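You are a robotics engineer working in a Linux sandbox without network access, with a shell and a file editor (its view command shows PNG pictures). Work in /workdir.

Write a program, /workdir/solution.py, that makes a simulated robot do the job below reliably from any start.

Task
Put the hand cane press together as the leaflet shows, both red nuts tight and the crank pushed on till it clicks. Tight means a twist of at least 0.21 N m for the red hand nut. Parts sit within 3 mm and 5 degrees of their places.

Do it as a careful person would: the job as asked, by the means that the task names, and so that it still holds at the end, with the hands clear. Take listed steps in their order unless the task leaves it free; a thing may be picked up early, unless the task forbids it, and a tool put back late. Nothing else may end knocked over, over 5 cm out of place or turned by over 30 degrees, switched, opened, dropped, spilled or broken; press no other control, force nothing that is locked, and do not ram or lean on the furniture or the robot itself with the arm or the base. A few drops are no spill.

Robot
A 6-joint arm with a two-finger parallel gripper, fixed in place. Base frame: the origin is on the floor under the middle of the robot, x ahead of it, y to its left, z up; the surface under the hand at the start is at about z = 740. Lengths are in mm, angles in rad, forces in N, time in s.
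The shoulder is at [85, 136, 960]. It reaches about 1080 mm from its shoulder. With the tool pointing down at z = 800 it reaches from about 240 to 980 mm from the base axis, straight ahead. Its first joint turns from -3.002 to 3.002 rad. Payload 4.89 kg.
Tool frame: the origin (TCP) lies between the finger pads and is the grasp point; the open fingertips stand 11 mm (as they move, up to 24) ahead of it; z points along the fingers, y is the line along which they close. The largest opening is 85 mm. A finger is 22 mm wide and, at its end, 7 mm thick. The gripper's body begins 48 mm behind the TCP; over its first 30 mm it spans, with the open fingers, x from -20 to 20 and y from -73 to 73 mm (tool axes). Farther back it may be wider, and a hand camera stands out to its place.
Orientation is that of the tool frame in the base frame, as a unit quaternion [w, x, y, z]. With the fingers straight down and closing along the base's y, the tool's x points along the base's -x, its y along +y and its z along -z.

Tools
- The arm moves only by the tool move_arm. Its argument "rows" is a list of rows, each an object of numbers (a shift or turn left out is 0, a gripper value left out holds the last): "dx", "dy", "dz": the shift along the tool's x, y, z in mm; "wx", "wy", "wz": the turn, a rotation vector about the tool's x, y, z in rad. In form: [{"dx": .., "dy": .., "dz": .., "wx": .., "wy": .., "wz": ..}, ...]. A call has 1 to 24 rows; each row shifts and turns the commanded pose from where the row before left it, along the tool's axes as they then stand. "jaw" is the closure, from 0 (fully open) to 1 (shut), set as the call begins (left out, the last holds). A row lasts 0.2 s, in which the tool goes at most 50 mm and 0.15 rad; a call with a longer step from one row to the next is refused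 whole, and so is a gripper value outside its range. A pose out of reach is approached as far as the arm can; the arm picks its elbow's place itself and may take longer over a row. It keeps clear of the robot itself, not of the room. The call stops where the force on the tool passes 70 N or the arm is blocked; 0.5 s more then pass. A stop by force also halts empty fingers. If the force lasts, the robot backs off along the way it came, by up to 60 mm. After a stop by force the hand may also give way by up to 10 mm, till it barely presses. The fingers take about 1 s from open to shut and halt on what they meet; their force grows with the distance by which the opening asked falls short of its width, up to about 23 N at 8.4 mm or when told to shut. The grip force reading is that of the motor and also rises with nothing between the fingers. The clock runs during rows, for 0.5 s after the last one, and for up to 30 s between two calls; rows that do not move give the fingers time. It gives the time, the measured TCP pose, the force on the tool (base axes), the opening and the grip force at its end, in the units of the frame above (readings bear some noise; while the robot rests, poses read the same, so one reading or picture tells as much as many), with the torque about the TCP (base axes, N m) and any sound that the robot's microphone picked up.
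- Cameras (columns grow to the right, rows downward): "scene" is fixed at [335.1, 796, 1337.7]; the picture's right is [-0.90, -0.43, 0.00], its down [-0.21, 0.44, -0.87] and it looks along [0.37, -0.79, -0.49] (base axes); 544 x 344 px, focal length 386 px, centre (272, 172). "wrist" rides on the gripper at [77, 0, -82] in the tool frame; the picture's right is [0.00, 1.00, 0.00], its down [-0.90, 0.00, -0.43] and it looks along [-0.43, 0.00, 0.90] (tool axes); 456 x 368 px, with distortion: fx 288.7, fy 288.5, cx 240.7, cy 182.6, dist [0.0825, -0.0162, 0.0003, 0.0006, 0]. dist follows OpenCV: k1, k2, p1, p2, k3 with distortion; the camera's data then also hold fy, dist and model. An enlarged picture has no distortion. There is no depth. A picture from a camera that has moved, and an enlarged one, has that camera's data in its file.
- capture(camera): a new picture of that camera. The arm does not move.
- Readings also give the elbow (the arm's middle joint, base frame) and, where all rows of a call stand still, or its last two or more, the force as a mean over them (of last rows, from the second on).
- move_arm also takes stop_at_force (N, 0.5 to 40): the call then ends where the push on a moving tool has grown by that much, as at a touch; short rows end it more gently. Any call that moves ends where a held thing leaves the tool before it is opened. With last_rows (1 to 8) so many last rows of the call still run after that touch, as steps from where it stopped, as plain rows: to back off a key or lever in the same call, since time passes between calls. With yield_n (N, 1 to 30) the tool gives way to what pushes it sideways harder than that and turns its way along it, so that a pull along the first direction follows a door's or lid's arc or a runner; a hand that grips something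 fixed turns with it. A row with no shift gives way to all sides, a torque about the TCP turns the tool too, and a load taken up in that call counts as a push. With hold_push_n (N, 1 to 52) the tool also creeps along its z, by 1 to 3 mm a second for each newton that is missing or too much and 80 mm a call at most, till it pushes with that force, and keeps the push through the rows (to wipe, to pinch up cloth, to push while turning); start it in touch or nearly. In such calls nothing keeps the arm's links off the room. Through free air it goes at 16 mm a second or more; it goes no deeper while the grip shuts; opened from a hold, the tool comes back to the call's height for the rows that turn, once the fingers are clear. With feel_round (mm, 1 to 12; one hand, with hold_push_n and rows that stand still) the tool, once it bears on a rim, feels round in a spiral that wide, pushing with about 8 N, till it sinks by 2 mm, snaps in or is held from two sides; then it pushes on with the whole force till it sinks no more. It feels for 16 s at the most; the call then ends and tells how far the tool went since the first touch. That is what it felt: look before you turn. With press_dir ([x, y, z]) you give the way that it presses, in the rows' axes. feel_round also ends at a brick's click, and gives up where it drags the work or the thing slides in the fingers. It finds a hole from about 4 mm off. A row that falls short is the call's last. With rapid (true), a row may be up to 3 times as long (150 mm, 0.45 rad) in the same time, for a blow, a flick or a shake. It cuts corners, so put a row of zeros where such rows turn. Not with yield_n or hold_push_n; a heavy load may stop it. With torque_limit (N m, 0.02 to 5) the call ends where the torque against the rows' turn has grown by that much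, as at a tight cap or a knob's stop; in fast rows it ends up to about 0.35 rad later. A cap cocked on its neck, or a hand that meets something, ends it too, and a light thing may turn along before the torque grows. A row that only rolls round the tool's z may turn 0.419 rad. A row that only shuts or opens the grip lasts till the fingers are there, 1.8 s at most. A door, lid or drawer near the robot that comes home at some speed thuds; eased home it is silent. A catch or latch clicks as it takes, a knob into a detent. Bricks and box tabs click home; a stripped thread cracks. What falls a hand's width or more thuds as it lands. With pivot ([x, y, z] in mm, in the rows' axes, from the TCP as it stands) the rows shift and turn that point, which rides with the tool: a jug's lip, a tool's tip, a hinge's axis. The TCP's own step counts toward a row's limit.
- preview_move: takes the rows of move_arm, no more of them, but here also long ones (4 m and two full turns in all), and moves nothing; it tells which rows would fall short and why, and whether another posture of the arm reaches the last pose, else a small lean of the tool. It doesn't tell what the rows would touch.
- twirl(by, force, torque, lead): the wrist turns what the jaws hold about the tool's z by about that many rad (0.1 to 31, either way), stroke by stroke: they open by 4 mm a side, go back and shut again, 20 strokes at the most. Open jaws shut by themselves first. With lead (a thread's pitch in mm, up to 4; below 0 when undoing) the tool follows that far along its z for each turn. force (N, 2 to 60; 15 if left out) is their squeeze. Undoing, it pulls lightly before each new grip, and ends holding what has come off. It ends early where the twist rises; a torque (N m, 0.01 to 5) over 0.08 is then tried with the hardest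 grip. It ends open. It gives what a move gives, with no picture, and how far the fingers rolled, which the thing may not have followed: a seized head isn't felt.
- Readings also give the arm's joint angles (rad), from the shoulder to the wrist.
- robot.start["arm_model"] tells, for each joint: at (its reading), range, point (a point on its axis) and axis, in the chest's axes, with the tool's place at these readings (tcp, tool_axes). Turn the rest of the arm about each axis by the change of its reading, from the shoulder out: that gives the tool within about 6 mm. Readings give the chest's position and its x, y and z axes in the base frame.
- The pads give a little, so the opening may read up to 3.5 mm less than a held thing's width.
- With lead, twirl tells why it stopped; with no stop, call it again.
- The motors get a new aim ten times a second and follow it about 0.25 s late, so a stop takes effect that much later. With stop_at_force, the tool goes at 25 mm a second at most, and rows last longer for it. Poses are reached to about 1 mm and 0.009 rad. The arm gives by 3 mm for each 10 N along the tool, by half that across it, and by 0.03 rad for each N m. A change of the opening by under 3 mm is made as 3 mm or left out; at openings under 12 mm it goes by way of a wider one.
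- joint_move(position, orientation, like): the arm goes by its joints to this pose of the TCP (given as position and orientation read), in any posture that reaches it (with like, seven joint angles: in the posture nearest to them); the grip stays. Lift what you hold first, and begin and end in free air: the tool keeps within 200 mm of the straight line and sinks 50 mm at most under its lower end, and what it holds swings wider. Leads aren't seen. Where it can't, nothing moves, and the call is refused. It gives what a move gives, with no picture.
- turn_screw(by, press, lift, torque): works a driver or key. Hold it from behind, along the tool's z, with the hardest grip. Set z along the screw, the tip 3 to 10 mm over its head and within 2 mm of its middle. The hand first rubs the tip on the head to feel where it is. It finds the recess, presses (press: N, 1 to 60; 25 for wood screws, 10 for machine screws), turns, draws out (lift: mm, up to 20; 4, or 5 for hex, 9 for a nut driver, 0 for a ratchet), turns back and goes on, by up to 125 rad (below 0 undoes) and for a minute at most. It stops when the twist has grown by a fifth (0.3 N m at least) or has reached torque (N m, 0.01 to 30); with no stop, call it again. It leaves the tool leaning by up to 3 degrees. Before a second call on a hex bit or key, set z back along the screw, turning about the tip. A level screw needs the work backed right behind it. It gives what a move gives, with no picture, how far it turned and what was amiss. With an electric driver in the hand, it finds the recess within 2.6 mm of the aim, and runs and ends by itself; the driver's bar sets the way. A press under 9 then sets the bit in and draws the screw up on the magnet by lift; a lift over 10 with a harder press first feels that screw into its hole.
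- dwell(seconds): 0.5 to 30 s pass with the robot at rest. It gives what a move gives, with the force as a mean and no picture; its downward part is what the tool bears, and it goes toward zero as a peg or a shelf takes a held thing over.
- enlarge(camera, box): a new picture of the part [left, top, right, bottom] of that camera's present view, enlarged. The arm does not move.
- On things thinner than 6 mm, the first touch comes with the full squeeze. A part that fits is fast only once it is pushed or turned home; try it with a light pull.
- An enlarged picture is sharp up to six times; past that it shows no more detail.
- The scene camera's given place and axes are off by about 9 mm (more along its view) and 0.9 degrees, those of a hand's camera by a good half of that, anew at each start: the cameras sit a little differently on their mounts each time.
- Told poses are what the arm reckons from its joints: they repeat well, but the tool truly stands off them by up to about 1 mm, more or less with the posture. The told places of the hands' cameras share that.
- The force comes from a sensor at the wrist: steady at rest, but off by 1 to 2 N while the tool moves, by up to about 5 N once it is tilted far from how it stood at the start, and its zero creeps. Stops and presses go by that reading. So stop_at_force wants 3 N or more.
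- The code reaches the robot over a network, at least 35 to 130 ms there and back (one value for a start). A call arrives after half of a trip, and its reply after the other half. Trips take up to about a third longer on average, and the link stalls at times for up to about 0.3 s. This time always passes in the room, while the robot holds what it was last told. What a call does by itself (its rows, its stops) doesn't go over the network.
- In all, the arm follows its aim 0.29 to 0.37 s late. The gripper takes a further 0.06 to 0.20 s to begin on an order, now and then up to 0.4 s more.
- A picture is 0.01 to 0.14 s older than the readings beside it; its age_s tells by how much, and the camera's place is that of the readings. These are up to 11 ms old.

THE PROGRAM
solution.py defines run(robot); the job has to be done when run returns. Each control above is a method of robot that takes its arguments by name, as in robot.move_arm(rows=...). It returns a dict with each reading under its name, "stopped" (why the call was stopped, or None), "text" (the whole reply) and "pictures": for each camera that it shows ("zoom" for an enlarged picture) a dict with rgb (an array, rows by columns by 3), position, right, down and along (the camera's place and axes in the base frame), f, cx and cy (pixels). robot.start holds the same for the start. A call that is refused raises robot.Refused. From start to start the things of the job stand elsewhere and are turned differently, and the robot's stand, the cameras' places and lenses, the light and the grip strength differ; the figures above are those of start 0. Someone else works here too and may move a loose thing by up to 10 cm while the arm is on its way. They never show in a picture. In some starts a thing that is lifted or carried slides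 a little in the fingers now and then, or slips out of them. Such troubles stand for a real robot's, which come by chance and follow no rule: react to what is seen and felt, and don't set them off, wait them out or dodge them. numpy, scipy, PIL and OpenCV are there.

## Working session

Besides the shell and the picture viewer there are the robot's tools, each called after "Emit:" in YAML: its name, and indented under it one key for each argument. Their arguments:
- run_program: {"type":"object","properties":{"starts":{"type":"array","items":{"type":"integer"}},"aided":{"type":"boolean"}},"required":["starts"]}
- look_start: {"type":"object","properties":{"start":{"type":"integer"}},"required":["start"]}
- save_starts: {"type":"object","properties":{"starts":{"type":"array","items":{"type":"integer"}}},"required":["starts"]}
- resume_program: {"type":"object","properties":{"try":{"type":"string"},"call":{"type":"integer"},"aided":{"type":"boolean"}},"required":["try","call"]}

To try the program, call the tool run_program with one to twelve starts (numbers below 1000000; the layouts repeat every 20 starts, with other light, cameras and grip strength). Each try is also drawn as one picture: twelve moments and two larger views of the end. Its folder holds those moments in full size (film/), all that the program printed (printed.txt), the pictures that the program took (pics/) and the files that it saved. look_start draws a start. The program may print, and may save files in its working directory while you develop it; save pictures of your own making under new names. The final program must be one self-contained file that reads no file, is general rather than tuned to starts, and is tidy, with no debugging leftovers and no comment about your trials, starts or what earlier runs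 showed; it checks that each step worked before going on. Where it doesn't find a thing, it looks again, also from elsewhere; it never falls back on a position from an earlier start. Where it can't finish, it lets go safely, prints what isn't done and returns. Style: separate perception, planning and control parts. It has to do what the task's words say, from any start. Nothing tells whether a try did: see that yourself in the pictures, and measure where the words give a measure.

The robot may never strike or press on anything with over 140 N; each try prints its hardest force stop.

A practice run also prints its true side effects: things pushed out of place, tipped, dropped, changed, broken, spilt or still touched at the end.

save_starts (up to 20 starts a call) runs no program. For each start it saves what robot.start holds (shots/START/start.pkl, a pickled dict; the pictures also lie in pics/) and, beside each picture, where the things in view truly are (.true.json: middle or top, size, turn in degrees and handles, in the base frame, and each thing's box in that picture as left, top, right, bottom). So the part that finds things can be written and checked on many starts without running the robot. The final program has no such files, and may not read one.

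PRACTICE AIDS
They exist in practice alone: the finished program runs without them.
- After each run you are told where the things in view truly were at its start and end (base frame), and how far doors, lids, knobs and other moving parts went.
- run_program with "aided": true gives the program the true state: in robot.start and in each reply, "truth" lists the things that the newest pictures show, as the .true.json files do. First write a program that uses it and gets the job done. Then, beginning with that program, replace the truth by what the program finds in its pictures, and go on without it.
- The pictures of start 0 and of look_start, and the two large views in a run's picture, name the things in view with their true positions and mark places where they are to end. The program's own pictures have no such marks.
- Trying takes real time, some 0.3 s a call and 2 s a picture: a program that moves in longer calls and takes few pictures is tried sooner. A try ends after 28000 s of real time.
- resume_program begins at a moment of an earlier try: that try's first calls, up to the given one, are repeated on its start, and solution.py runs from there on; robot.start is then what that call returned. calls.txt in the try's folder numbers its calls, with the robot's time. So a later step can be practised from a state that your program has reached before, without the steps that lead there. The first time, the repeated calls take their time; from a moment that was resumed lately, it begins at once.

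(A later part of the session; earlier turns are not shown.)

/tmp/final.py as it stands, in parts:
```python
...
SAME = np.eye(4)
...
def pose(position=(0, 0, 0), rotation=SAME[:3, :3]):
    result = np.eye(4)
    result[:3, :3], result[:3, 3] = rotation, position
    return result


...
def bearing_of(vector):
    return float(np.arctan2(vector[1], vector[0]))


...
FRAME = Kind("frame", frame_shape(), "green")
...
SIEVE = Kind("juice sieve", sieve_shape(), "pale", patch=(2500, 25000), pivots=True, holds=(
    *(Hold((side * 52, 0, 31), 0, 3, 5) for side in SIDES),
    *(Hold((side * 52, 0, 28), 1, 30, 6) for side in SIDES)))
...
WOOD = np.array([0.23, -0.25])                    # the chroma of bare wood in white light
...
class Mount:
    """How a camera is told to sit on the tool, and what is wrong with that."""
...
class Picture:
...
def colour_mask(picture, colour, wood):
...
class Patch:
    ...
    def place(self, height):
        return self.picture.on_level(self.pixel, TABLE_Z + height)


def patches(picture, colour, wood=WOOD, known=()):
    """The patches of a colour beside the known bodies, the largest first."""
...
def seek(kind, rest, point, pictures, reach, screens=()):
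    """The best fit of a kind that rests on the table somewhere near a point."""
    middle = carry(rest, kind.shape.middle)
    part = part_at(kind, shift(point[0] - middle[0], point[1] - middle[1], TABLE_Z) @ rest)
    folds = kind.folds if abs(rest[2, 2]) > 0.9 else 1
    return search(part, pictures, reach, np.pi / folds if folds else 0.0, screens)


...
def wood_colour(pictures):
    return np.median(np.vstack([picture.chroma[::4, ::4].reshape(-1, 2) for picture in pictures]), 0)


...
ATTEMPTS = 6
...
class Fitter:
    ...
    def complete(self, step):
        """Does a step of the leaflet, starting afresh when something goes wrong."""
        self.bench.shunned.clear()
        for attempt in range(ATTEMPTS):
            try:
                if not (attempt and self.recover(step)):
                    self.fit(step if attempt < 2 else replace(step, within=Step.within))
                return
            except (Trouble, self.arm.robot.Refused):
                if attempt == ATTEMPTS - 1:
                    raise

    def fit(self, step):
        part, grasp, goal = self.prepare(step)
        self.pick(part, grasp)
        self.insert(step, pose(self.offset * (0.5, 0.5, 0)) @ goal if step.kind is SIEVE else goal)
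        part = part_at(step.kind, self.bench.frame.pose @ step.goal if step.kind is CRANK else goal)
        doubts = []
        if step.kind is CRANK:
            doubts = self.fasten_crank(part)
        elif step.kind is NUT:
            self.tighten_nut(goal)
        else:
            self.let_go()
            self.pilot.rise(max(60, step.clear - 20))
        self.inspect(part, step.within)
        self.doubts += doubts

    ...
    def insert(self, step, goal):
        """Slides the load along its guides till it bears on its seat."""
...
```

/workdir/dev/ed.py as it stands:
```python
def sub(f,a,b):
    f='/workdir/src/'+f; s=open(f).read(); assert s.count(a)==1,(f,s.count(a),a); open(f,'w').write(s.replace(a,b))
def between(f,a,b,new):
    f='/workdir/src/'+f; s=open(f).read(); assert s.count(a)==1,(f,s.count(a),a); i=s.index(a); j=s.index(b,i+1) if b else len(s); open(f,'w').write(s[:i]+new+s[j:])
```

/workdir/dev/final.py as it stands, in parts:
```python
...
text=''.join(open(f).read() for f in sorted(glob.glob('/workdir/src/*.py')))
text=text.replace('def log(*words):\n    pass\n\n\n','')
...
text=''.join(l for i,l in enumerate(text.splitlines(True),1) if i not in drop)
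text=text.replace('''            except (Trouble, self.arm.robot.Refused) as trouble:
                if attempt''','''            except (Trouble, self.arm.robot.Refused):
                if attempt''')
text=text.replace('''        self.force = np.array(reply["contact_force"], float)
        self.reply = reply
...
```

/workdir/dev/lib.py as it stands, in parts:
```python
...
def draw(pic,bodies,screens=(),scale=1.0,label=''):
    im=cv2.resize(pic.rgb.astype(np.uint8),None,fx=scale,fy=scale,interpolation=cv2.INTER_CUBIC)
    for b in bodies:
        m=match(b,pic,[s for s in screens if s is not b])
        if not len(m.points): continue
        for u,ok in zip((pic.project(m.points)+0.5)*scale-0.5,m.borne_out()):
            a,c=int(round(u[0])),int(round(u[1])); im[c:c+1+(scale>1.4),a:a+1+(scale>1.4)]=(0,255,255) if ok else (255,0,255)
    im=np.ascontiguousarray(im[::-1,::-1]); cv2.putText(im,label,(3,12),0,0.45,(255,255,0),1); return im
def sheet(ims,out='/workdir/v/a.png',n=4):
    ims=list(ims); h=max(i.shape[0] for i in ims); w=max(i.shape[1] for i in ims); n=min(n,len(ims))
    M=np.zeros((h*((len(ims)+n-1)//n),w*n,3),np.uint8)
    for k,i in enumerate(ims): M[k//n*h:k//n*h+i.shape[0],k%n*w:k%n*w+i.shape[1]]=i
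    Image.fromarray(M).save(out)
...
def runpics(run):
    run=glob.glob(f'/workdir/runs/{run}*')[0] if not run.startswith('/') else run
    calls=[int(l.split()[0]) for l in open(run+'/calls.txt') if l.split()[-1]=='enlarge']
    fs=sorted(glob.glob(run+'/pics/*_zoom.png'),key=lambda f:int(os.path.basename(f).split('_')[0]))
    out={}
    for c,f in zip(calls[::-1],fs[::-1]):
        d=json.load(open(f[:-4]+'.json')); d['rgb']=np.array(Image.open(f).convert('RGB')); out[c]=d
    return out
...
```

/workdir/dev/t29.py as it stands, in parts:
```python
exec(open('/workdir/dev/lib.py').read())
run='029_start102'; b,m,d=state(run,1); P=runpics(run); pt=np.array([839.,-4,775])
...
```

```bash
cd /workdir && cat > /tmp/e4.py <<'EOF'
exec(open('/workdir/dev/ed.py').read())
sub('70_fitter.py','''                if attempt == ATTEMPTS - 1:
                    raise
''','''                if attempt == ATTEMPTS - 1:
                    raise
                print(f"Trying the {step.kind.name} again, because {trouble}.")
''')
sub('70_fitter.py','''        self.insert(step, pose(self.offset * (0.5, 0.5, 0)) @ goal if step.kind is SIEVE else goal)
''','''        towards_pan = pose(self.offset * (0.5, 0.5, 0)) if step.kind is SIEVE else SAME
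        self.insert(step, towards_pan @ goal)
''')
EOF
python3 /tmp/e4.py; python3 - <<'EOF'
p='/workdir/dev/final.py'; t=open(p).read()
i=t.index("text=text.replace('''            except"); j=t.index("text=text.replace('''        self.force")
open(p,'w').write(t[:i]+t[j:])
EOF
python3 dev/final.py; python3 -m py_compile solution.py; grep -n "log(" solution.py; grep -n "#" solution.py | grep -v "====" | cut -c1-170; cp -r src dev/src_031
```

```text
unused def run
2004 lines; longest 120
642:        """log(red / green) and log(blue / green), which light and shade leave alone."""
643:        logs = np.log(cv2.GaussianBlur(self.rgb, (0, 0), 1.0) + 8)
1575:                        key=lambda patch: abs(np.log(patch.area / FRAME_PATCH)) - patch.on_wood)
23:# GEOMETRY.  Poses are 4 x 4 matrices; lengths are in mm and angles in rad.
104:        self.solids = []      # (face normals, face offsets, corners) of each convex solid
105:        self.lines = []       # (start, end, one face's normal, the other face's normal)
106:        self.barrels = []     # (start, end, radius) of round walls, seen by their outline
274:# THE PRESS AND THE HAND.  The press's own axes start on the table under its middle:
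275:# x runs from the feed side to the back, y towards the gears and z up.
476:    centre: tuple       # the point between the pads
477:    closing: int        # the axis along which they close
479:    depth: float        # how far the fingertips go past the centre
480:    rock: float = 0.0   # how far the shutting fingers lean the part over its lower edge
481:    roll: float = 0.0   # how far the closing axis is turned about the part's y, on a round part
489:    folds: int = 2              # in how many turns about its z it looks the same; 0 for all
490:    rests: tuple = (SAME,)      # the ways in which it is laid out on the table
491:    falls: tuple = ()           # the turns in which it may also come to lie, once it has fallen
492:    seat: Shape = None          # what it is laid out in, in its own axes
494:    spare_holds: tuple = ()     # further holds, for moving it about the table once it has fallen
495:    patch: tuple = (0, np.inf)  # the area, in mm^2, that its colour may cover in a view from above
496:    pivots: bool = False        # a light touch turns it in the fingers, and the camera can't tell how far
548:    goal: np.ndarray    # the part's place, in the press's axes
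549:    clear: float        # this far from its place it is clear of the press
550:    entry: float        # this far from its place it meets its guides
551:    short: float = 2.3  # sliding it in gets it at least this near to its place
552:    within: float = 3.0  # it is put in again if it is seen farther off than this
573:    support: float = 0.0    # the share of its edges that the pictures bore out
591:# PERCEPTION.  Colours say where to search; the models' edges say what is there, and where.
594:ON_TABLE = (5.0, 5.0, 0.3, 0.002, 0.002, 0.1)     # spreads of a pose: three shifts, three turns
596:WOOD = np.array([0.23, -0.25])                    # the chroma of bare wood in white light
716:    across: np.ndarray      # the way in space in which a point crosses its edge in the picture
717:    misses: np.ndarray      # how far off that way the picture's edge lies, in mm
719:    reach: np.ndarray       # the miss that is still to be expected, in mm
872:    area: float         # in mm^2, were it on the table
873:    on_wood: float      # the share of wood round it
964:# PLANNING.  Reach, clearance, routes, viewpoints and grasps.
972:FOLDED = 170.0          # the forearm's end can't come nearer to the shoulder
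973:LOOSE_HEIGHT = 95.0     # the hand travels above whatever may have been put down unseen
974:SIGHT_LINE = unit([0.0, -0.27, 1.0])    # in the camera's axes: the middle of what the fingers leave free
1040:    shunned: tuple = ()     # poses that the hand has failed to get to
1140:APPROACH = 60.0     # the hand stops this far short of a grasp, to look
1142:TIP_GAP = 2.0       # what the fingertips keep off the table
1143:RELEASE = 6.0       # how much wider than the part the fingers open to let go
1144:STEEPEST = 1.2      # how far the hand may lean where it puts a part down
1151:    grip: np.ndarray    # the tool in the part's axes, once it is held
1303:# CONTROL.  Moves, touches, the grip and the cameras.
1328:        self.heard_click = False    # since the fingers last shut or opened
1434:# FINDING THINGS.  What is known about the table, and where to look to know more.
1437:TALLEST = 290.0                 # nothing on the table is taken to be higher, till it has been looked over
1438:WORK_AREA = (380.0, 560.0)      # how far from the press parts are looked for, in its x and y
1439:FRAME_PATCH = 29000.0           # mm^2 of green, as the fixed camera sees the frame
1461:        self.fixtures = []      # the leaflet, the cradle and the stand
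1464:        self.spots = []         # where a part may be put down
1465:        self.shunned = []       # poses that the hand has failed to get to in the present step
1678:# THE JOB.  Each part is found, taken, put in and checked, in the leaflet's order.
1682:IN_GRIP = (1.0, 0.6, 0.5, 0.02, 0.02, 0.005)    # a held part's spread, in the pads' axes
1686:TOUCH = 8.0             # N
1687:LIGHT_TOUCH = 4.5       # N
1688:NUT_TORQUE = 0.33       # N m; aimed at
1689:NUT_TIGHT = 0.25        # N m; enough, with a margin over the 0.21 that the task asks for
1691:CRANK_PUSHES = (20, 35, 50)     # N; tried in turn if the crank doesn't click at a touch
1692:END_PLAY = 1.5          # pushing the crank on shifts its roller at least this far
1700:        self.load = None        # the part in the hand as last seen, placed in the tool's axes
1701:        self.taken = None       # the same as it was when the fingers shut
1703:        self.origin = None      # where it was taken from
1704:        self.offset = np.zeros(3)   # how far off its place the last part was seen to sit
1737:    # ---- taking parts and putting them down
1862:    # ---- putting parts in
1925:    # ---- the nuts and the crank
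```

Emit:
run_program:
  starts: [212,213,214,215,216,217,218,219,220,221,222,223]

```text
start 212: the program ran to its end; ended at 1401 s after 566 calls; force stops 0; side effects: none; picture: runs/031_start212/film.png
truly, at the start (base frame, mm): juice pan middle [765.0, 265.0, 753.0], turned 23.0 degrees; juice sieve middle [748.0, 484.0, 758.0], turned 110.0 degrees; long-shaft roller middle [538.0, 257.0, 780.0], turned 165.0 degrees; short-shaft roller middle [622.0, 248.0, 780.0], turned 165.0 degrees; bronze bearing middle [626.0, -98.0, 765.0], turned 168.0 degrees; nylon bearing middle [561.0, -123.0, 760.0], turned -163.0 degrees; bronze bearing middle [683.0, -151.0, 765.0], turned -67.0 degrees; nylon bearing middle [542.0, -206.0, 760.0], turned 2.0 degrees; top bridge middle [636.0, -275.0, 752.0], turned 96.0 degrees; feed guard middle [834.0, -292.0, 789.0], turned -97.0 degrees; red hand nut middle [513.0, -5.0, 750.0], turned 160.0 degrees; red hand nut middle [487.0, -181.0, 750.0], turned -138.0 degrees; hand crank middle [802.0, -158.0, 752.0], turned -130.0 degrees; roller cradle middle [579.0, 252.0, 760.0], turned -105.0 degrees
truly, at the end (base frame, mm): juice pan middle [691.0, 44.0, 763.0], turned 90.0 degrees; juice sieve middle [690.0, 45.0, 772.0], turned 90.0 degrees; long-shaft roller middle [690.0, 39.0, 817.0], turned 0.0 degrees; short-shaft roller middle [691.0, 52.0, 867.0], turned 180.0 degrees; bronze bearing middle [690.0, -17.0, 843.0], turned 90.0 degrees; nylon bearing middle [690.0, 107.0, 888.0], turned -90.0 degrees; nylon bearing middle [690.0, -18.0, 888.0], turned -90.0 degrees; top bridge middle [690.0, 45.0, 920.0], turned 89.0 degrees; feed guard middle [651.0, 44.0, 843.0], turned -90.0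 degrees; red hand nut middle [716.0, 107.0, 926.0], turned 117.0 degrees; red hand nut middle [664.0, -17.0, 926.0], turned 167.0 degrees; hand crank middle [690.0, -75.0, 789.0], turned 180.0 degrees; guard stand middle [835.0, -292.0, 753.0], turned -97.0 degrees; cane press leaflet middle [991.0, 26.0, 873.0], turned -89.0 degrees
Trying the feed guard again, because the feed guard doesn't go in.
The press is together: both nuts are tight and the crank has clicked on.

start 213: the program ran to its end; ended at 1355 s after 523 calls; force stops 0; side effects: none; picture: runs/031_start213/film.png
truly, at the start (base frame, mm): juice pan middle [763.0, 287.0, 753.0], turned -172.0 degrees; juice sieve middle [859.0, 533.0, 758.0], turned -83.0 degrees; long-shaft roller middle [522.0, 393.0, 780.0], turned -175.0 degrees; short-shaft roller middle [604.0, 413.0, 780.0], turned -175.0 degrees; bronze bearing middle [595.0, 0.0, 765.0], turned 66.0 degrees; nylon bearing middle [652.0, -194.0, 760.0], turned -35.0 degrees; bronze bearing middle [589.0, 117.0, 765.0], turned 113.0 degrees; nylon bearing middle [611.0, -88.0, 760.0], turned 10.0 degrees; top bridge middle [545.0, -217.0, 752.0], turned 81.0 degrees; feed guard middle [810.0, -243.0, 789.0], turned -66.0 degrees; red hand nut middle [810.0, 137.0, 750.0], turned 118.0 degrees; red hand nut middle [527.0, -57.0, 750.0], turned 34.0 degrees; hand crank middle [715.0, -79.0, 752.0], turned -162.0 degrees; roller cradle middle [562.0, 402.0, 760.0], turned -85.0 degrees
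truly, at the end (base frame, mm): juice pan middle [691.0, 96.0, 763.0], turned -90.0 degrees; juice sieve middle [691.0, 94.0, 772.0], turned -91.0 degrees; long-shaft roller middle [690.0, 89.0, 817.0], turned 0.0 degrees; short-shaft roller middle [690.0, 101.0, 867.0], turned 180.0 degrees; bronze bearing middle [690.0, 157.0, 843.0], turned 90.0 degrees; nylon bearing middle [690.0, 157.0, 888.0], turned -90.0 degrees; bronze bearing middle [690.0, 33.0, 843.0], turned 90.0 degrees; nylon bearing middle [691.0, 32.0, 888.0], turned 90.0 degrees; top bridge middle [690.0, 94.0, 920.0], turned 90.0 degrees; feed guard middle [650.0, 95.0, 843.0], turned -90.0 degrees; red hand nut middle [664.0, 33.0, 926.0], turned 126.0 degrees; red hand nut middle [716.0, 157.0, 926.0], turned -11.0 degrees; hand crank middle [690.0, -25.0, 789.0], turned 180.0 degrees; guard stand middle [810.0, -243.0, 753.0], turned -66.0 degrees; cane press leaflet middle [967.0, 64.0, 873.0], turned -86.0 degrees
The press is together: both nuts are tight and the crank has clicked on.

start 214: the program ran to its end; ended at 1274 s after 517 calls; force stops 0; side effects: none; picture: runs/031_start214/film.png
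truly, at the start (base frame, mm): juice pan middle [916.0, 334.0, 753.0], turned -80.0 degrees; juice sieve middle [1008.0, 486.0, 758.0], turned -100.0 degrees; long-shaft roller middle [688.0, 416.0, 780.0], turned 172.0 degrees; short-shaft roller middle [773.0, 417.0, 780.0], turned 172.0 degrees; bronze bearing middle [964.0, 195.0, 765.0], turned 162.0 degrees; nylon bearing middle [645.0, -243.0, 760.0], turned 61.0 degrees; bronze bearing middle [640.0, -176.0, 765.0], turned -98.0 degrees; nylon bearing middle [796.0, -41.0, 760.0], turned 154.0 degrees; top bridge middle [751.0, -191.0, 752.0], turned -94.0 degrees; feed guard middle [968.0, -212.0, 789.0], turned -81.0 degrees; red hand nut middle [736.0, -56.0, 750.0], turned -5.0 degrees; red hand nut middle [679.0, 89.0, 750.0], turned 118.0 degrees; hand crank middle [906.0, -75.0, 752.0], turned -104.0 degrees
truly, at the end (base frame, mm): juice pan middle [841.0, 146.0, 763.0], turned 90.0 degrees; juice sieve middle [842.0, 145.0, 772.0], turned -90.0 degrees; long-shaft roller middle [840.0, 139.0, 817.0], turned 0.0 degrees; short-shaft roller middle [841.0, 152.0, 867.0], turned 180.0 degrees; bronze bearing middle [840.0, 83.0, 843.0], turned -90.0 degrees; nylon bearing middle [840.0, 207.0, 888.0], turned 90.0 degrees; bronze bearing middle [840.0, 207.0, 843.0], turned -90.0 degrees; nylon bearing middle [840.0, 83.0, 888.0], turned 90.0 degrees; top bridge middle [840.0, 145.0, 920.0], turned -91.0 degrees; feed guard middle [800.0, 145.0, 843.0], turned -90.0 degrees; red hand nut middle [814.0, 83.0, 926.0], turned 2.0 degrees; red hand nut middle [866.0, 207.0, 926.0], turned 134.0 degrees; hand crank middle [841.0, 25.0, 789.0], turned 180.0 degrees; cane press leaflet middle [1121.0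, 70.0, 873.0], turned -87.0 degrees; guard stand middle [968.0, -212.0, 753.0], turned -81.0 degrees
The press is together: both nuts are tight and the crank has clicked on.

start 215: the program ran to its end; ended at 1344 s after 572 calls; force stops 0; side effects: none; picture: runs/031_start215/film.png
truly, at the start (base frame, mm): juice pan middle [983.0, 463.0, 753.0], turned -154.0 degrees; juice sieve middle [988.0, 114.0, 758.0], turned -176.0 degrees; long-shaft roller middle [683.0, 297.0, 780.0], turned 178.0 degrees; short-shaft roller middle [768.0, 306.0, 780.0], turned 178.0 degrees; bronze bearing middle [653.0, -6.0, 765.0], turned -66.0 degrees; nylon bearing middle [832.0, -127.0, 760.0], turned -120.0 degrees; bronze bearing middle [715.0, -93.0, 765.0], turned -104.0 degrees; nylon bearing middle [734.0, 73.0, 760.0], turned -171.0 degrees; top bridge middle [733.0, -265.0, 752.0], turned 25.0 degrees; feed guard middle [941.0, -232.0, 789.0], turned -74.0 degrees; red hand nut middle [679.0, 112.0, 750.0], turned -139.0 degrees; red hand nut middle [820.0, -36.0, 750.0], turned 142.0 degrees; hand crank middle [959.0, -106.0, 752.0], turned -148.0 degrees; roller cradle middle [725.0, 301.0, 760.0], turned -92.0 degrees
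truly, at the end (base frame, mm): juice pan middle [841.0, 96.0, 763.0], turned 90.0 degrees; juice sieve middle [841.0, 97.0, 772.0], turned -90.0 degrees; long-shaft roller middle [840.0, 90.0, 817.0], turned 0.0 degrees; short-shaft roller middle [840.0, 101.0, 867.0], turned -180.0 degrees; nylon bearing middle [840.0, 33.0, 888.0], turned -90.0 degrees; bronze bearing middle [840.0, 33.0, 843.0], turned -90.0 degrees; nylon bearing middle [840.0, 157.0, 888.0], turned -90.0 degrees; top bridge middle [841.0, 95.0, 920.0], turned 90.0 degrees; feed guard middle [800.0, 94.0, 843.0], turned -89.0 degrees; red hand nut middle [866.0, 157.0, 926.0], turned -114.0 degrees; red hand nut middle [814.0, 33.0, 926.0], turned 158.0 degrees; hand crank middle [841.0, -24.0, 789.0], turned 180.0 degrees; guard stand middle [941.0, -232.0, 753.0], turned -74.0 degrees; cane press leaflet middle [1152.0, 39.0, 873.0], turned -89.0 degrees
Trying the hand crank again, because a move was stopped in row 13: the held thing left the tool; the commanded pose is now the measured one.
The press is together: both nuts are tight and the crank has clicked on.

start 216: the program ran to its end; ended at 31 s after 26 calls; force stops 0; side effects: none; picture: runs/031_start216/film.png
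truly, at the start (base frame, mm): juice pan middle [799.0, 214.0, 753.0], turned -86.0 degrees; juice sieve middle [827.0, 390.0, 758.0], turned -7.0 degrees; long-shaft roller middle [574.0, 258.0, 780.0], turned -170.0 degrees; short-shaft roller middle [655.0, 285.0, 780.0], turned -170.0 degrees; bronze bearing middle [853.0, -25.0, 765.0], turned 136.0 degrees; nylon bearing middle [530.0, -365.0, 760.0], turned -8.0 degrees; bronze bearing middle [555.0, -94.0, 765.0], turned 51.0 degrees; nylon bearing middle [638.0, -148.0, 760.0], turned 101.0 degrees; top bridge middle [633.0, -291.0, 752.0], turned 116.0 degrees; feed guard middle [795.0, -321.0, 789.0], turned -56.0 degrees; red hand nut middle [856.0, 41.0, 750.0], turned 168.0 degrees; red hand nut middle [820.0, -114.0, 750.0], turned -127.0 degrees; hand crank middle [830.0, -198.0, 752.0], turned -149.0 degrees
truly, at the end (base frame, mm): juice pan middle [799.0, 214.0, 753.0], turned -86.0 degrees; juice sieve middle [827.0, 390.0, 758.0], turned -7.0 degrees; long-shaft roller middle [574.0, 258.0, 780.0], turned -170.0 degrees; short-shaft roller middle [655.0, 285.0, 780.0], turned -170.0 degrees; bronze bearing middle [853.0, -25.0, 765.0], turned 136.0 degrees; nylon bearing middle [530.0, -365.0, 760.0], turned -8.0 degrees; bronze bearing middle [555.0, -94.0, 765.0], turned 51.0 degrees; nylon bearing middle [638.0, -148.0, 760.0], turned 101.0 degrees; top bridge middle [633.0, -291.0, 752.0], turned 116.0 degrees; feed guard middle [795.0, -321.0, 789.0], turned -56.0 degrees; red hand nut middle [856.0, 41.0, 750.0], turned 168.0 degrees; red hand nut middle [820.0, -114.0, 750.0], turned -127.0 degrees; hand crank middle [830.0, -198.0, 752.0], turned -149.0 degrees
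Stopped because the press's frame is nowhere to be seen. Not fitted: juice pan, juice sieve, long-shaft roller, bronze bearing, bronze bearing, short-shaft roller, nylon bearing, nylon bearing, feed guard, top bridge, red hand nut, red hand nut, hand crank.

start 217: the program ran to its end; ended at 1332 s after 535 calls; force stops 0; side effects: none; picture: runs/031_start217/film.png
truly, at the start (base frame, mm): juice pan middle [897.0, 107.0, 753.0], turned 66.0 degrees; juice sieve middle [998.0, 320.0, 758.0], turned 138.0 degrees; long-shaft roller middle [640.0, 238.0, 780.0], turned -164.0 degrees; short-shaft roller middle [717.0, 273.0, 780.0], turned -164.0 degrees; bronze bearing middle [948.0, -72.0, 765.0], turned -69.0 degrees; nylon bearing middle [567.0, -346.0, 760.0], turned -13.0 degrees; bronze bearing middle [643.0, -16.0, 765.0], turned -18.0 degrees; nylon bearing middle [636.0, -455.0, 760.0], turned 12.0 degrees; top bridge middle [760.0, -350.0, 752.0], turned -75.0 degrees; feed guard middle [902.0, -408.0, 789.0], turned -55.0 degrees; red hand nut middle [780.0, 105.0, 750.0], turned 82.0 degrees; red hand nut middle [636.0, -123.0, 750.0], turned -149.0 degrees; hand crank middle [889.0, -205.0, 752.0], turned -132.0 degrees
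truly, at the end (base frame, mm): juice pan middle [790.0, -56.0, 763.0], turned 90.0 degrees; juice sieve middle [789.0, -55.0, 772.0], turned 90.0 degrees; long-shaft roller middle [790.0, -61.0, 817.0], turned 0.0 degrees; short-shaft roller middle [790.0, -49.0, 867.0], turned -180.0 degrees; nylon bearing middle [790.0, 7.0, 888.0], turned -90.0 degrees; bronze bearing middle [790.0, -117.0, 843.0], turned -90.0 degrees; nylon bearing middle [790.0, -117.0, 888.0], turned 90.0 degrees; top bridge middle [790.0, -55.0, 920.0], turned -90.0 degrees; feed guard middle [750.0, -54.0, 843.0], turned -90.0 degrees; red hand nut middle [816.0, 7.0, 926.0], turned 43.0 degrees; red hand nut middle [764.0, -117.0, 926.0], turned 164.0 degrees; hand crank middle [790.0, -175.0, 789.0], turned 180.0 degrees; cane press leaflet middle [1126.0, -35.0, 873.0], turned -90.0 degrees
The press is together: both nuts are tight and the crank has clicked on.

start 218: the program ran to its end; ended at 1757 s after 1119 calls; force stops 0; side effects: none; picture: runs/031_start218/film.png
truly, at the start (base frame, mm): juice pan middle [563.0, -388.0, 753.0], turned 62.0 degrees; juice sieve middle [642.0, -581.0, 758.0], turned -165.0 degrees; long-shaft roller middle [847.0, -375.0, 780.0], turned 9.0 degrees; short-shaft roller middle [766.0, -401.0, 780.0], turned 9.0 degrees; bronze bearing middle [842.0, -112.0, 765.0], turned 49.0 degrees; nylon bearing middle [688.0, 107.0, 760.0], turned -63.0 degrees; bronze bearing middle [584.0, -160.0, 765.0], turned -146.0 degrees; nylon bearing middle [873.0, 112.0, 760.0], turned -35.0 degrees; top bridge middle [784.0, 7.0, 752.0], turned -100.0 degrees; feed guard middle [609.0, 105.0, 789.0], turned 112.0 degrees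; red hand nut middle [915.0, -178.0, 750.0], turned -132.0 degrees; red hand nut middle [602.0, -258.0, 750.0], turned -76.0 degrees; hand crank middle [662.0, -45.0, 752.0], turned 62.0 degrees; guard stand middle [609.0, 105.0, 753.0], turned 112.0 degrees; cane press leaflet middle [436.0, -62.0, 873.0], turned 90.0 degrees
truly, at the end (base frame, mm): juice pan middle [710.0, -195.0, 763.0], turned -90.0 degrees; juice sieve middle [710.0, -195.0, 772.0], turned -90.0 degrees; long-shaft roller middle [710.0, -189.0, 817.0], turned 0.0 degrees; short-shaft roller middle [710.0, -201.0, 867.0], turned 0.0 degrees; nylon bearing middle [711.0, -133.0, 888.0], turned -90.0 degrees; bronze bearing middle [710.0, -133.0, 843.0], turned 90.0 degrees; nylon bearing middle [711.0, -257.0, 888.0], turned -90.0 degrees; top bridge middle [784.0, 7.0, 752.0], turned -100.0 degrees; feed guard middle [580.0, 92.0, 761.0], turned 102.0 degrees; red hand nut middle [915.0, -178.0, 750.0], turned -132.0 degrees; red hand nut middle [602.0, -258.0, 750.0], turned -76.0 degrees; hand crank middle [662.0, -45.0, 752.0], turned 62.0 degrees; cane press leaflet middle [435.0, -62.0, 873.0], turned 90.0 degrees
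Trying the feed guard again, because the feed guard doesn't go in.
Trying the feed guard again, because the feed guard doesn't go in.
Trying the feed guard again, because the feed guard doesn't go in.
Trying the feed guard again, because the feed guard doesn't go in.
Trying the feed guard again, because the feed guard is nowhere to be seen.
Stopped because the feed guard is nowhere to be seen. Not fitted: feed guard, top bridge, red hand nut, red hand nut, hand crank.

start 219: the program ran to its end; ended at 1414 s after 565 calls; force stops 0; side effects: none; picture: runs/031_start219/film.png
truly, at the start (base frame, mm): juice pan middle [843.0, 289.0, 753.0], turned 5.0 degrees; juice sieve middle [825.0, 469.0, 758.0], turned -71.0 degrees; long-shaft roller middle [574.0, 332.0, 780.0], turned 169.0 degrees; short-shaft roller middle [659.0, 329.0, 780.0], turned 169.0 degrees; bronze bearing middle [560.0, 59.0, 765.0], turned -156.0 degrees; nylon bearing middle [535.0, -57.0, 760.0], turned -20.0 degrees; bronze bearing middle [764.0, -272.0, 765.0], turned -25.0 degrees; nylon bearing middle [938.0, -183.0, 760.0], turned -37.0 degrees; top bridge middle [651.0, -156.0, 752.0], turned 93.0 degrees; feed guard middle [838.0, -205.0, 789.0], turned -88.0 degrees; red hand nut middle [621.0, 103.0, 750.0], turned 145.0 degrees; red hand nut middle [708.0, 203.0, 750.0], turned -88.0 degrees; hand crank middle [835.0, -71.0, 752.0], turned -106.0 degrees; roller cradle middle [616.0, 330.0, 760.0], turned -101.0 degrees
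truly, at the end (base frame, mm): juice pan middle [740.0, 96.0, 763.0], turned 90.0 degrees; juice sieve middle [740.0, 95.0, 772.0], turned -90.0 degrees; long-shaft roller middle [740.0, 90.0, 817.0], turned 0.0 degrees; short-shaft roller middle [740.0, 102.0, 867.0], turned -180.0 degrees; nylon bearing middle [740.0, 33.0, 888.0], turned -90.0 degrees; bronze bearing middle [740.0, 33.0, 843.0], turned -90.0 degrees; nylon bearing middle [740.0, 158.0, 888.0], turned -90.0 degrees; top bridge middle [739.0, 95.0, 920.0], turned 90.0 degrees; feed guard middle [700.0, 95.0, 843.0], turned -90.0 degrees; red hand nut middle [766.0, 157.0, 926.0], turned 160.0 degrees; red hand nut middle [714.0, 33.0, 926.0], turned -160.0 degrees; hand crank middle [740.0, -24.0, 789.0], turned 180.0 degrees; guard stand middle [838.0, -205.0, 753.0], turned -88.0 degrees; cane press leaflet middle [1052.0, 134.0, 873.0], turned -84.0 degrees
Trying the red hand nut again, because the fingers didn't shut on the red hand nut.
The press is together: both nuts are tight and the crank has clicked on.

start 220: the program ran to its end; ended at 1524 s after 607 calls; force stops 0; side effects: none; picture: runs/031_start220/film.png
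truly, at the start (base frame, mm): juice pan middle [879.0, 195.0, 753.0], turned -59.0 degrees; juice sieve middle [908.0, 368.0, 758.0], turned -42.0 degrees; long-shaft roller middle [641.0, 319.0, 780.0], turned 172.0 degrees; short-shaft roller middle [726.0, 319.0, 780.0], turned 172.0 degrees; bronze bearing middle [809.0, -340.0, 765.0], turned 25.0 degrees; nylon bearing middle [644.0, -9.0, 760.0], turned 1.0 degrees; bronze bearing middle [612.0, -110.0, 765.0], turned -92.0 degrees; nylon bearing middle [653.0, -394.0, 760.0], turned 71.0 degrees; top bridge middle [658.0, -303.0, 752.0], turned 180.0 degrees; feed guard middle [1018.0, -278.0, 789.0], turned -126.0 degrees; red hand nut middle [627.0, 176.0, 750.0], turned -70.0 degrees; red hand nut middle [676.0, -205.0, 750.0], turned -8.0 degrees; hand crank middle [844.0, -194.0, 752.0], turned -145.0 degrees
truly, at the end (base frame, mm): juice pan middle [791.0, -4.0, 763.0], turned -90.0 degrees; juice sieve middle [790.0, -5.0, 772.0], turned -90.0 degrees; long-shaft roller middle [790.0, -11.0, 817.0], turned 0.0 degrees; short-shaft roller middle [790.0, 2.0, 868.0], turned -180.0 degrees; bronze bearing middle [790.0, -67.0, 843.0], turned 90.0 degrees; nylon bearing middle [790.0, 57.0, 888.0], turned 90.0 degrees; nylon bearing middle [790.0, -67.0, 888.0], turned 90.0 degrees; top bridge middle [790.0, -5.0, 920.0], turned 90.0 degrees; feed guard middle [750.0, -6.0, 843.0], turned -90.0 degrees; red hand nut middle [764.0, -67.0, 926.0], turned -145.0 degrees; red hand nut middle [816.0, 57.0, 926.0], turned 39.0 degrees; hand crank middle [791.0, -124.0, 789.0], turned 180.0 degrees; cane press leaflet middle [1089.0, 49.0, 873.0], turned -92.0 degrees
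Trying the juice pan again, because a move was stopped in row 19: the held thing left the tool; the commanded pose is now the measured one.
Trying the juice pan again, because the juice pan isn't where it was.
Trying the juice sieve again, because a move was stopped in row 6: the held thing left the tool; the commanded pose is now the measured one.
Trying the top bridge again, because a move was stopped in row 13: the held thing left the tool; the commanded pose is now the measured one.
The press is together: both nuts are tight and the crank has clicked on.

start 221: the program ran to its end; ended at 1413 s after 571 calls; force stops 0; side effects: none; picture: runs/031_start221/film.png
truly, at the start (base frame, mm): juice pan middle [759.0, 285.0, 753.0], turned -132.0 degrees; juice sieve middle [744.0, 528.0, 758.0], turned 19.0 degrees; long-shaft roller middle [523.0, 407.0, 780.0], turned 162.0 degrees; short-shaft roller middle [606.0, 392.0, 780.0], turned 162.0 degrees; bronze bearing middle [563.0, 121.0, 765.0], turned 55.0 degrees; nylon bearing middle [492.0, -126.0, 760.0], turned -103.0 degrees; bronze bearing middle [503.0, 14.0, 765.0], turned -38.0 degrees; nylon bearing middle [668.0, -48.0, 760.0], turned 92.0 degrees; top bridge middle [631.0, -185.0, 752.0], turned -114.0 degrees; feed guard middle [895.0, -233.0, 789.0], turned -123.0 degrees; red hand nut middle [516.0, 240.0, 750.0], turned -13.0 degrees; red hand nut middle [640.0, 254.0, 750.0], turned -135.0 degrees; hand crank middle [803.0, -77.0, 752.0], turned -145.0 degrees
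truly, at the end (base frame, mm): juice pan middle [690.0, 94.0, 763.0], turned -90.0 degrees; juice sieve middle [690.0, 95.0, 772.0], turned 90.0 degrees; long-shaft roller middle [690.0, 89.0, 817.0], turned 0.0 degrees; short-shaft roller middle [690.0, 101.0, 868.0], turned -180.0 degrees; bronze bearing middle [690.0, 33.0, 843.0], turned 90.0 degrees; nylon bearing middle [690.0, 157.0, 888.0], turned -90.0 degrees; nylon bearing middle [690.0, 33.0, 888.0], turned -90.0 degrees; top bridge middle [690.0, 95.0, 920.0], turned -89.0 degrees; feed guard middle [650.0, 95.0, 843.0], turned -90.0 degrees; red hand nut middle [664.0, 33.0, 926.0], turned -59.0 degrees; red hand nut middle [716.0, 157.0, 926.0], turned -114.0 degrees; hand crank middle [690.0, -25.0, 789.0], turned 180.0 degrees; guard stand middle [895.0, -233.0, 753.0], turned -123.0 degrees; cane press leaflet middle [1009.0, 166.0, 873.0], turned -95.0 degrees
The press is together: both nuts are tight and the crank has clicked on.

start 222: the program ran to its end; ended at 1313 s after 526 calls; force stops 0; side effects: none; picture: runs/031_start222/film.png
truly, at the start (base frame, mm): juice pan middle [952.0, 171.0, 753.0], turned 68.0 degrees; juice sieve middle [880.0, 399.0, 758.0], turned -152.0 degrees; long-shaft roller middle [666.0, 274.0, 780.0], turned -172.0 degrees; short-shaft roller middle [747.0, 299.0, 780.0], turned -172.0 degrees; bronze bearing middle [675.0, -4.0, 765.0], turned 78.0 degrees; nylon bearing middle [695.0, -122.0, 760.0], turned 92.0 degrees; bronze bearing middle [663.0, -370.0, 765.0], turned -47.0 degrees; nylon bearing middle [639.0, -197.0, 760.0], turned 138.0 degrees; top bridge middle [793.0, -365.0, 752.0], turned 76.0 degrees;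 feed guard middle [969.0, -362.0, 789.0], turned -62.0 degrees; red hand nut middle [721.0, -179.0, 750.0], turned -51.0 degrees; red hand nut middle [819.0, 156.0, 750.0], turned -68.0 degrees; hand crank middle [966.0, -200.0, 752.0], turned -154.0 degrees
truly, at the end (base frame, mm): juice pan middle [840.0, -5.0, 763.0], turned -91.0 degrees; juice sieve middle [841.0, -5.0, 772.0], turned -90.0 degrees; long-shaft roller middle [840.0, -11.0, 817.0], turned 0.0 degrees; short-shaft roller middle [840.0, 2.0, 868.0], turned -180.0 degrees; nylon bearing middle [840.0, 58.0, 888.0], turned 90.0 degrees; bronze bearing middle [840.0, -67.0, 843.0], turned -90.0 degrees; nylon bearing middle [840.0, -67.0, 888.0], turned 90.0 degrees; top bridge middle [840.0, -4.0, 920.0], turned 90.0 degrees; feed guard middle [800.0, -5.0, 843.0], turned -90.0 degrees; red hand nut middle [814.0, -67.0, 926.0], turned -39.0 degrees; red hand nut middle [866.0, 57.0, 926.0], turned -111.0 degrees; hand crank middle [840.0, -125.0, 789.0], turned 180.0 degrees; cane press leaflet middle [1162.0, 10.0, 873.0], turned -94.0 degrees
The press is together: both nuts are tight and the crank has clicked on.

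start 223: the program ran to its end; ended at 1387 s after 561 calls; force stops 0; side effects: none; picture: runs/031_start223/film.png
truly, at the start (base frame, mm): juice pan middle [776.0, 233.0, 753.0], turned -123.0 degrees; juice sieve middle [851.0, 417.0, 758.0], turned 73.0 degrees; long-shaft roller middle [541.0, 376.0, 780.0], turned -165.0 degrees; short-shaft roller middle [619.0, 410.0, 780.0], turned -165.0 degrees; bronze bearing middle [592.0, 136.0, 765.0], turned 139.0 degrees; nylon bearing middle [618.0, -254.0, 760.0], turned -152.0 degrees; bronze bearing middle [474.0, -12.0, 765.0], turned -16.0 degrees; nylon bearing middle [536.0, 144.0, 760.0], turned 6.0 degrees; top bridge middle [566.0, -101.0, 752.0], turned 77.0 degrees; feed guard middle [830.0, -245.0, 789.0], turned -93.0 degrees; red hand nut middle [563.0, 71.0, 750.0], turned -124.0 degrees; red hand nut middle [706.0, -46.0, 750.0], turned 143.0 degrees; hand crank middle [810.0, -120.0, 752.0], turned -142.0 degrees
truly, at the end (base frame, mm): juice pan middle [691.0, 94.0, 763.0], turned -90.0 degrees; juice sieve middle [690.0, 94.0, 772.0], turned 90.0 degrees; long-shaft roller middle [690.0, 88.0, 817.0], turned 0.0 degrees; short-shaft roller middle [690.0, 101.0, 867.0], turned 180.0 degrees; bronze bearing middle [690.0, 33.0, 843.0], turned 90.0 degrees; nylon bearing middle [690.0, 33.0, 888.0], turned -90.0 degrees; nylon bearing middle [690.0, 157.0, 888.0], turned -90.0 degrees; top bridge middle [689.0, 95.0, 920.0], turned 90.0 degrees; feed guard middle [650.0, 95.0, 843.0], turned -90.0 degrees; red hand nut middle [716.0, 157.0, 926.0], turned -107.0 degrees; red hand nut middle [664.0, 33.0, 926.0], turned 107.0 degrees; hand crank middle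 [690.0, -26.0, 789.0], turned 180.0 degrees; guard stand middle [830.0, -245.0, 753.0], turned -93.0 degrees; cane press leaflet middle [974.0, 81.0, 873.0], turned -88.0 degrees
Trying the nylon bearing again, because the nylon bearing isn't where it was.
The press is together: both nuts are tight and the crank has clicked on.
```

```bash
cd /workdir; ls runs/031_start216 runs/031_start216/pics; cat runs/031_start216/calls.txt | cut -c1-150; ls runs/031_start218/pics | wc -l; cat dev/lib.py
```

```text
runs/031_start216:
calls.txt
film
film.png
pics
printed.txt
solution.py

runs/031_start216/pics:
000_scene.json
000_scene.png
000_wrist.json
000_wrist.png
001_scene.json
001_scene.png
004_zoom.json
004_zoom.png
008_zoom.json
008_zoom.png
011_zoom.json
011_zoom.png
014_zoom.json
014_zoom.png
018_zoom.json
018_zoom.png
022_zoom.json
022_zoom.png
025_zoom.json
025_zoom.png
029_zoom.json
029_zoom.png
1 0.1 s capture
2 0.2 s preview_move
3 3.3 s move_arm
4 3.4 s enlarge
5 3.5 s preview_move
6 5.6 s move_arm
7 5.8 s enlarge
8 6.1 s preview_move
9 8.3 s move_arm
10 8.3 s enlarge
11 8.4 s preview_move
12 10.6 s move_arm
13 10.6 s enlarge
14 10.9 s preview_move
15 14.9 s move_arm
16 14.9 s enlarge
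17 15.0 s preview_move
18 20.4 s move_arm
19 20.4 s enlarge
20 20.5 s preview_move
21 24.1 s move_arm
22 24.1 s enlarge
23 24.4 s preview_move
24 27.8 s move_arm
25 27.8 s enlarge
26 31.1 s move_arm
624
import glob,pickle,json,sys,time,os
from PIL import Image, ImageDraw
for _f in sorted(glob.glob('/workdir/src/*.py')): exec(compile(open(_f).read(),_f,'exec'))
np.set_printoptions(precision=2,suppress=True,linewidth=170)
def truth(s):
    out=[]
    for c in ('scene','wrist'):
        for t in json.load(open(f'/workdir/shots/{s%20}/pics/000_{c}.true.json'))['things']:
            if 'stand' not in t['name'] and 'leaflet' not in t['name'] and 'cradle' not in t['name'] and not any(o['name']==t['name'] and o['centre']==t['centre'] for o in out): out.append(t)
    return out
def draw(pic,bodies,screens=(),scale=1.0,label=''):
    im=cv2.resize(pic.rgb.astype(np.uint8),None,fx=scale,fy=scale,interpolation=cv2.INTER_CUBIC)
    for b in bodies:
        m=match(b,pic,[s for s in screens if s is not b])
        if not len(m.points): continue
        for u,ok in zip((pic.project(m.points)+0.5)*scale-0.5,m.borne_out()):
            a,c=int(round(u[0])),int(round(u[1])); im[c:c+1+(scale>1.4),a:a+1+(scale>1.4)]=(0,255,255) if ok else (255,0,255)
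    im=np.ascontiguousarray(im[::-1,::-1]); cv2.putText(im,label,(3,12),0,0.45,(255,255,0),1); return im
def sheet(ims,out='/workdir/v/a.png',n=4):
    ims=list(ims); h=max(i.shape[0] for i in ims); w=max(i.shape[1] for i in ims); n=min(n,len(ims))
    M=np.zeros((h*((len(ims)+n-1)//n),w*n,3),np.uint8)
    for k,i in enumerate(ims): M[k//n*h:k//n*h+i.shape[0],k%n*w:k%n*w+i.shape[1]]=i
    Image.fromarray(M).save(out)
def survey(s):
    f=sorted(glob.glob(f'/workdir/runs/*_start{s}/survey.pkl'))[-1]; d=pickle.load(open(f,'rb'))
    m=Mount(*d['mount']); pics=[Picture(r,m,85) for r in d['raw']]
    return part_at(FRAME,d['frame']),m,pics,d
LF={0:(1089,49,-92),18:(436,-62,90),2:(1162,10,-94),8:(1095,-59,-82),11:(296,317,136),14:(1121,71,-87),15:(1152,39,-89)}
def leaflet(s): x,y,a=LF[s]; return part_at(LEAFLET,shift(x,y,740)@spin(Z,np.radians(a+90))@shift(-96.5))
KINDS=list(dict.fromkeys(st.kind for st in STEPS))
def runpics(run):
    run=glob.glob(f'/workdir/runs/{run}*')[0] if not run.startswith('/') else run
    calls=[int(l.split()[0]) for l in open(run+'/calls.txt') if l.split()[-1]=='enlarge']
    fs=sorted(glob.glob(run+'/pics/*_zoom.png'),key=lambda f:int(os.path.basename(f).split('_')[0]))
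    out={}
    for c,f in zip(calls[::-1],fs[::-1]):
        d=json.load(open(f[:-4]+'.json')); d['rgb']=np.array(Image.open(f).convert('RGB')); out[c]=d
    return out
_ALL={k.name:k for k in (*KINDS,FRAME,LEAFLET)}
def _up(t): return part_at(_ALL[t[0]],t[2]) if t[1] else Body(_ALL[t[0]].seat,t[2])
def state(run,tag):
    run=glob.glob(f'/workdir/runs/{run}*')[0]
    d=pickle.load(open(f'{run}/state_{tag}.pkl','rb')); b=Bench(); b.frame=part_at(FRAME,d['frame'])
    b.fixtures,b.loose,b.fitted=([*map(_up,d[k])] for k in ('fixtures','loose','fitted')); b.spots,b.wood,b.floor=d['spots'],d['wood'],TABLE_Z
    b.fixtures[0].shape=LEAFLET_MARGIN
    return b,Mount(*d['mount']),d
def f6(s): return '['+' '.join(f'{v:.1f}' for v in s[:3])+' | '+' '.join(f'{np.degrees(v):.1f}' for v in s[3:])+']'
def plan_view(b,label='',extra=()):
    im=np.full((420,420,3),255,np.uint8); f=lambda p:np.int32(np.c_[210-np.atleast_2d(p)[:,1]*0.3,400-np.atleast_2d(p)[:,0]*0.3])
    for x in [*b.bodies(),*extra]:
        c={'green':(0,140,0),'red':(220,0,0),'bronze':(220,130,0),'pale':(90,90,200)}[x.kind.colour] if isinstance(x,Part) else (160,130,90)
        cv2.polylines(im,[cv2.convexHull(f(carry(x.pose,x.shape.corners)))],True,c,1)
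    for p in b.spots: cv2.circle(im,tuple(f(p)[0].tolist()),0,(0,0,0))
    t=np.linspace(-1.4,1.4); cv2.polylines(im,[f(np.c_[60+921*np.cos(t),921*np.sin(t)])],False,(255,0,0)); cv2.putText(im,str(label),(5,15),0,0.5,(0,0,0)); return im
```

View /workdir/runs/031_start216/film.png

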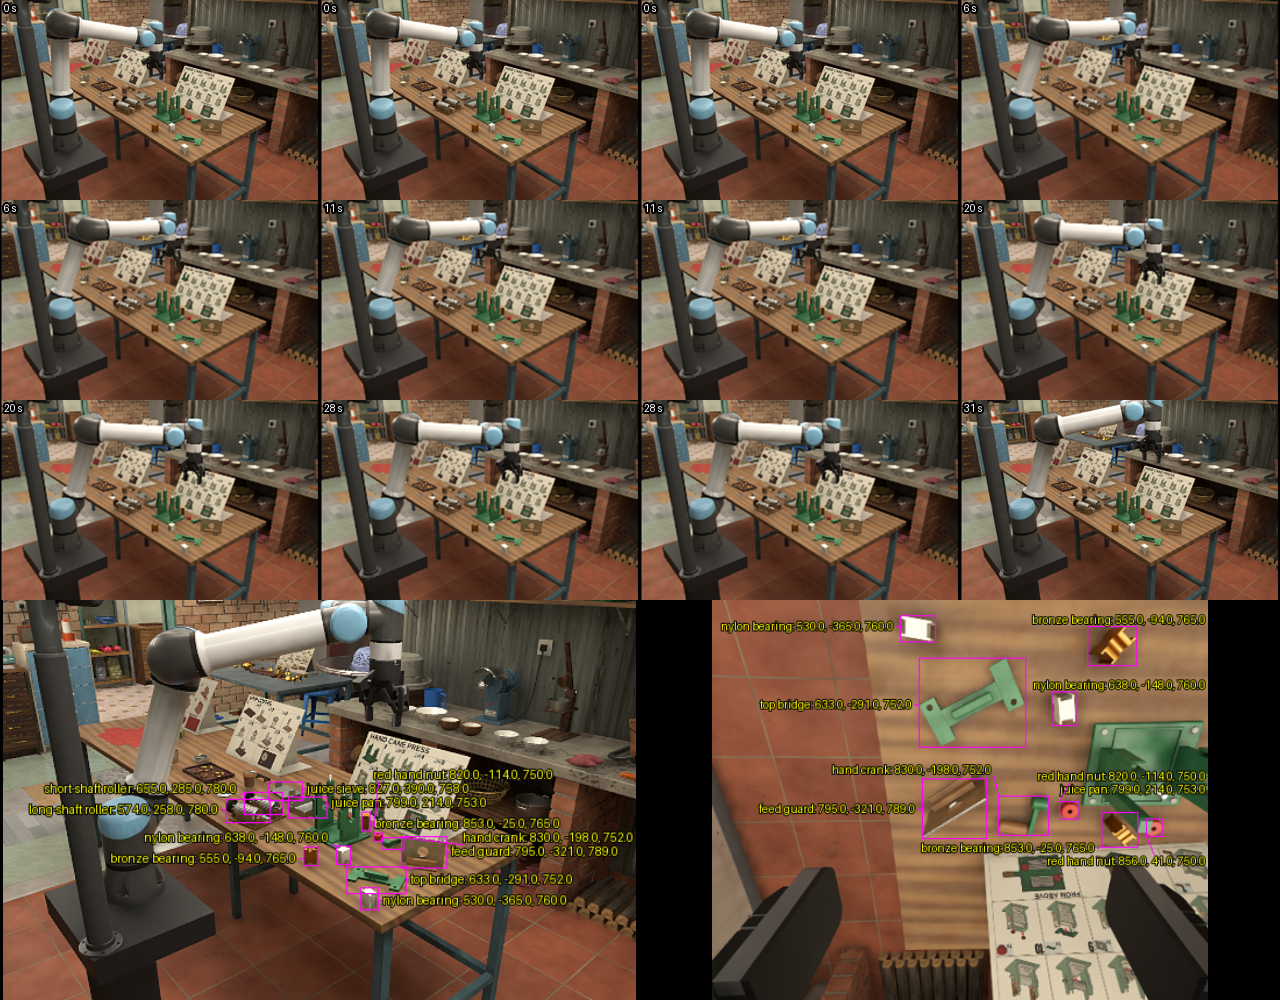

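```bash
cd /workdir && cat > dev/t30.py <<'EOF'
exec(open('/workdir/dev/lib.py').read())
run='/workdir/runs/031_start216'
P=runpics(run)
w=json.load(open(run+'/pics/000_wrist.json')); print({k:v for k,v in w.items()})
seat=pose([77,0,-82],np.array([[0,1,0],[-0.9,0,-0.43],[-0.43,0,0.9]]).T); seat[:3,:3]=Rotation.from_matrix(seat[:3,:3]).as_matrix()
d=json.load(open(run+'/pics/001_scene.json')); d['rgb']=np.array(Image.open(run+'/pics/001_scene.png').convert('RGB'))
sc=Picture(d)
for p in patches(sc,'green')[:5]: print('scene',round(p.area),p.on_wood,p.place(50))
ims=[]
for c in sorted(P):
    pic=Picture(P[c],Mount(seat),85); fr=[]
    print(c,wood_colour([pic]),pic.grain,[(round(p.area),p.place(50).round()) for p in patches(pic,'green')[:3]])
    ps=patches(pic,'green')
    if ps:
        f=seek(FRAME,SAME,ps[0].place(50),[pic],60); print('   ',f.pose[:3,3],np.degrees(bearing_of(f.pose[:3,0])),f.support); fr=[f]
    ims.append(draw(pic,fr,label=str(c))); 
    m=colour_mask(pic,'green',WOOD)[::-1,::-1]; 
sheet(ims,n=4)
EOF
python3 dev/t30.py
```

```text
{'position': [520.1, -51.3, 1147.2], 'right': [-0.0002, 1.0, -0.0015], 'down': [0.9027, 0.0008, 0.4302], 'along': [0.4302, -0.0013, -0.9027], 'f': 288.7, 'cx': 240.7, 'cy': 182.6, 'fy': 288.5, 'dist': [0.0825, -0.0162, 0.0003, 0.0006, 0], 'model': 'radial', 'age_s': 0.051}
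scene 26015 0.7669256381798002 [747.89  -5.27 790.  ]
scene 3904 0.890497737556561 [ 580.62 -351.67  790.  ]
scene 3224 0.8546042003231018 [ 814.7  4540.64  790.  ]
scene 2851 0.8697972251867663 [1464.23 2600.34  790.  ]
scene 752 0.7750281214848144 [1283.1   371.47  790.  ]
4 [ 0.26 -0.3 ] 1.8454174995422363 [(29904, array([731.,  -9., 790.])), (1408, array([ 814., -172.,  790.])), (1203, array([ 939., -166.,  790.]))]
    [737.97 -10.13 740.04] 1.593737345731129 0.44124168514412415
7 [ 0.27 -0.31] 1.4810107946395874 [(31681, array([731.,  -9., 790.])), (614, array([ 797., -164.,  790.])), (356, array([918., -34., 790.]))]
    [736.41 -10.26 740.04] 0.7894743530568702 0.44597249508840864
10 [ 0.28 -0.31] 1.722352147102356 [(31692, array([733.,  -9., 790.])), (1448, array([ 811., -171.,  790.])), (700, array([ 933., -144.,  790.]))]
    [736.67  -9.2  740.02] 0.477269038274873 0.5174129353233831
13 [ 0.27 -0.31] 1.4601203203201294 [(31643, array([731.,  -9., 790.])), (637, array([ 798., -165.,  790.])), (362, array([918., -34., 790.]))]
    [736.74 -10.04 740.06] 0.7486279513166629 0.450199203187251
16 [ 0.29 -0.29] 1.6405727863311768 []
19 [ 0.29 -0.32] 1.607292652130127 [(10231, array([725., -74., 790.])), (7301, array([ 621., -291.,  790.])), (1480, array([ 939., -158.,  790.]))]
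    [ 729.54 -136.65  739.99] 0.6366550911002852 0.1264957264957265
22 [ 0.27 -0.31] 1.5368143320083618 [(31547, array([728.,   4., 790.])), (2156, array([ 618., -225.,  790.])), (1268, array([ 811., -167.,  790.]))]
    [734.6   -4.26 739.96] 0.4383762132154281 0.5072164948453608
25 [ 0.29 -0.32] 1.2984089851379395 [(7459, array([ 621., -290.,  790.])), (1149, array([ 748., -100.,  790.])), (335, array([ 784., -177.,  790.]))]
    [ 685.38 -267.43  740.  ] 26.513563907162563 0.10776545166402536
```

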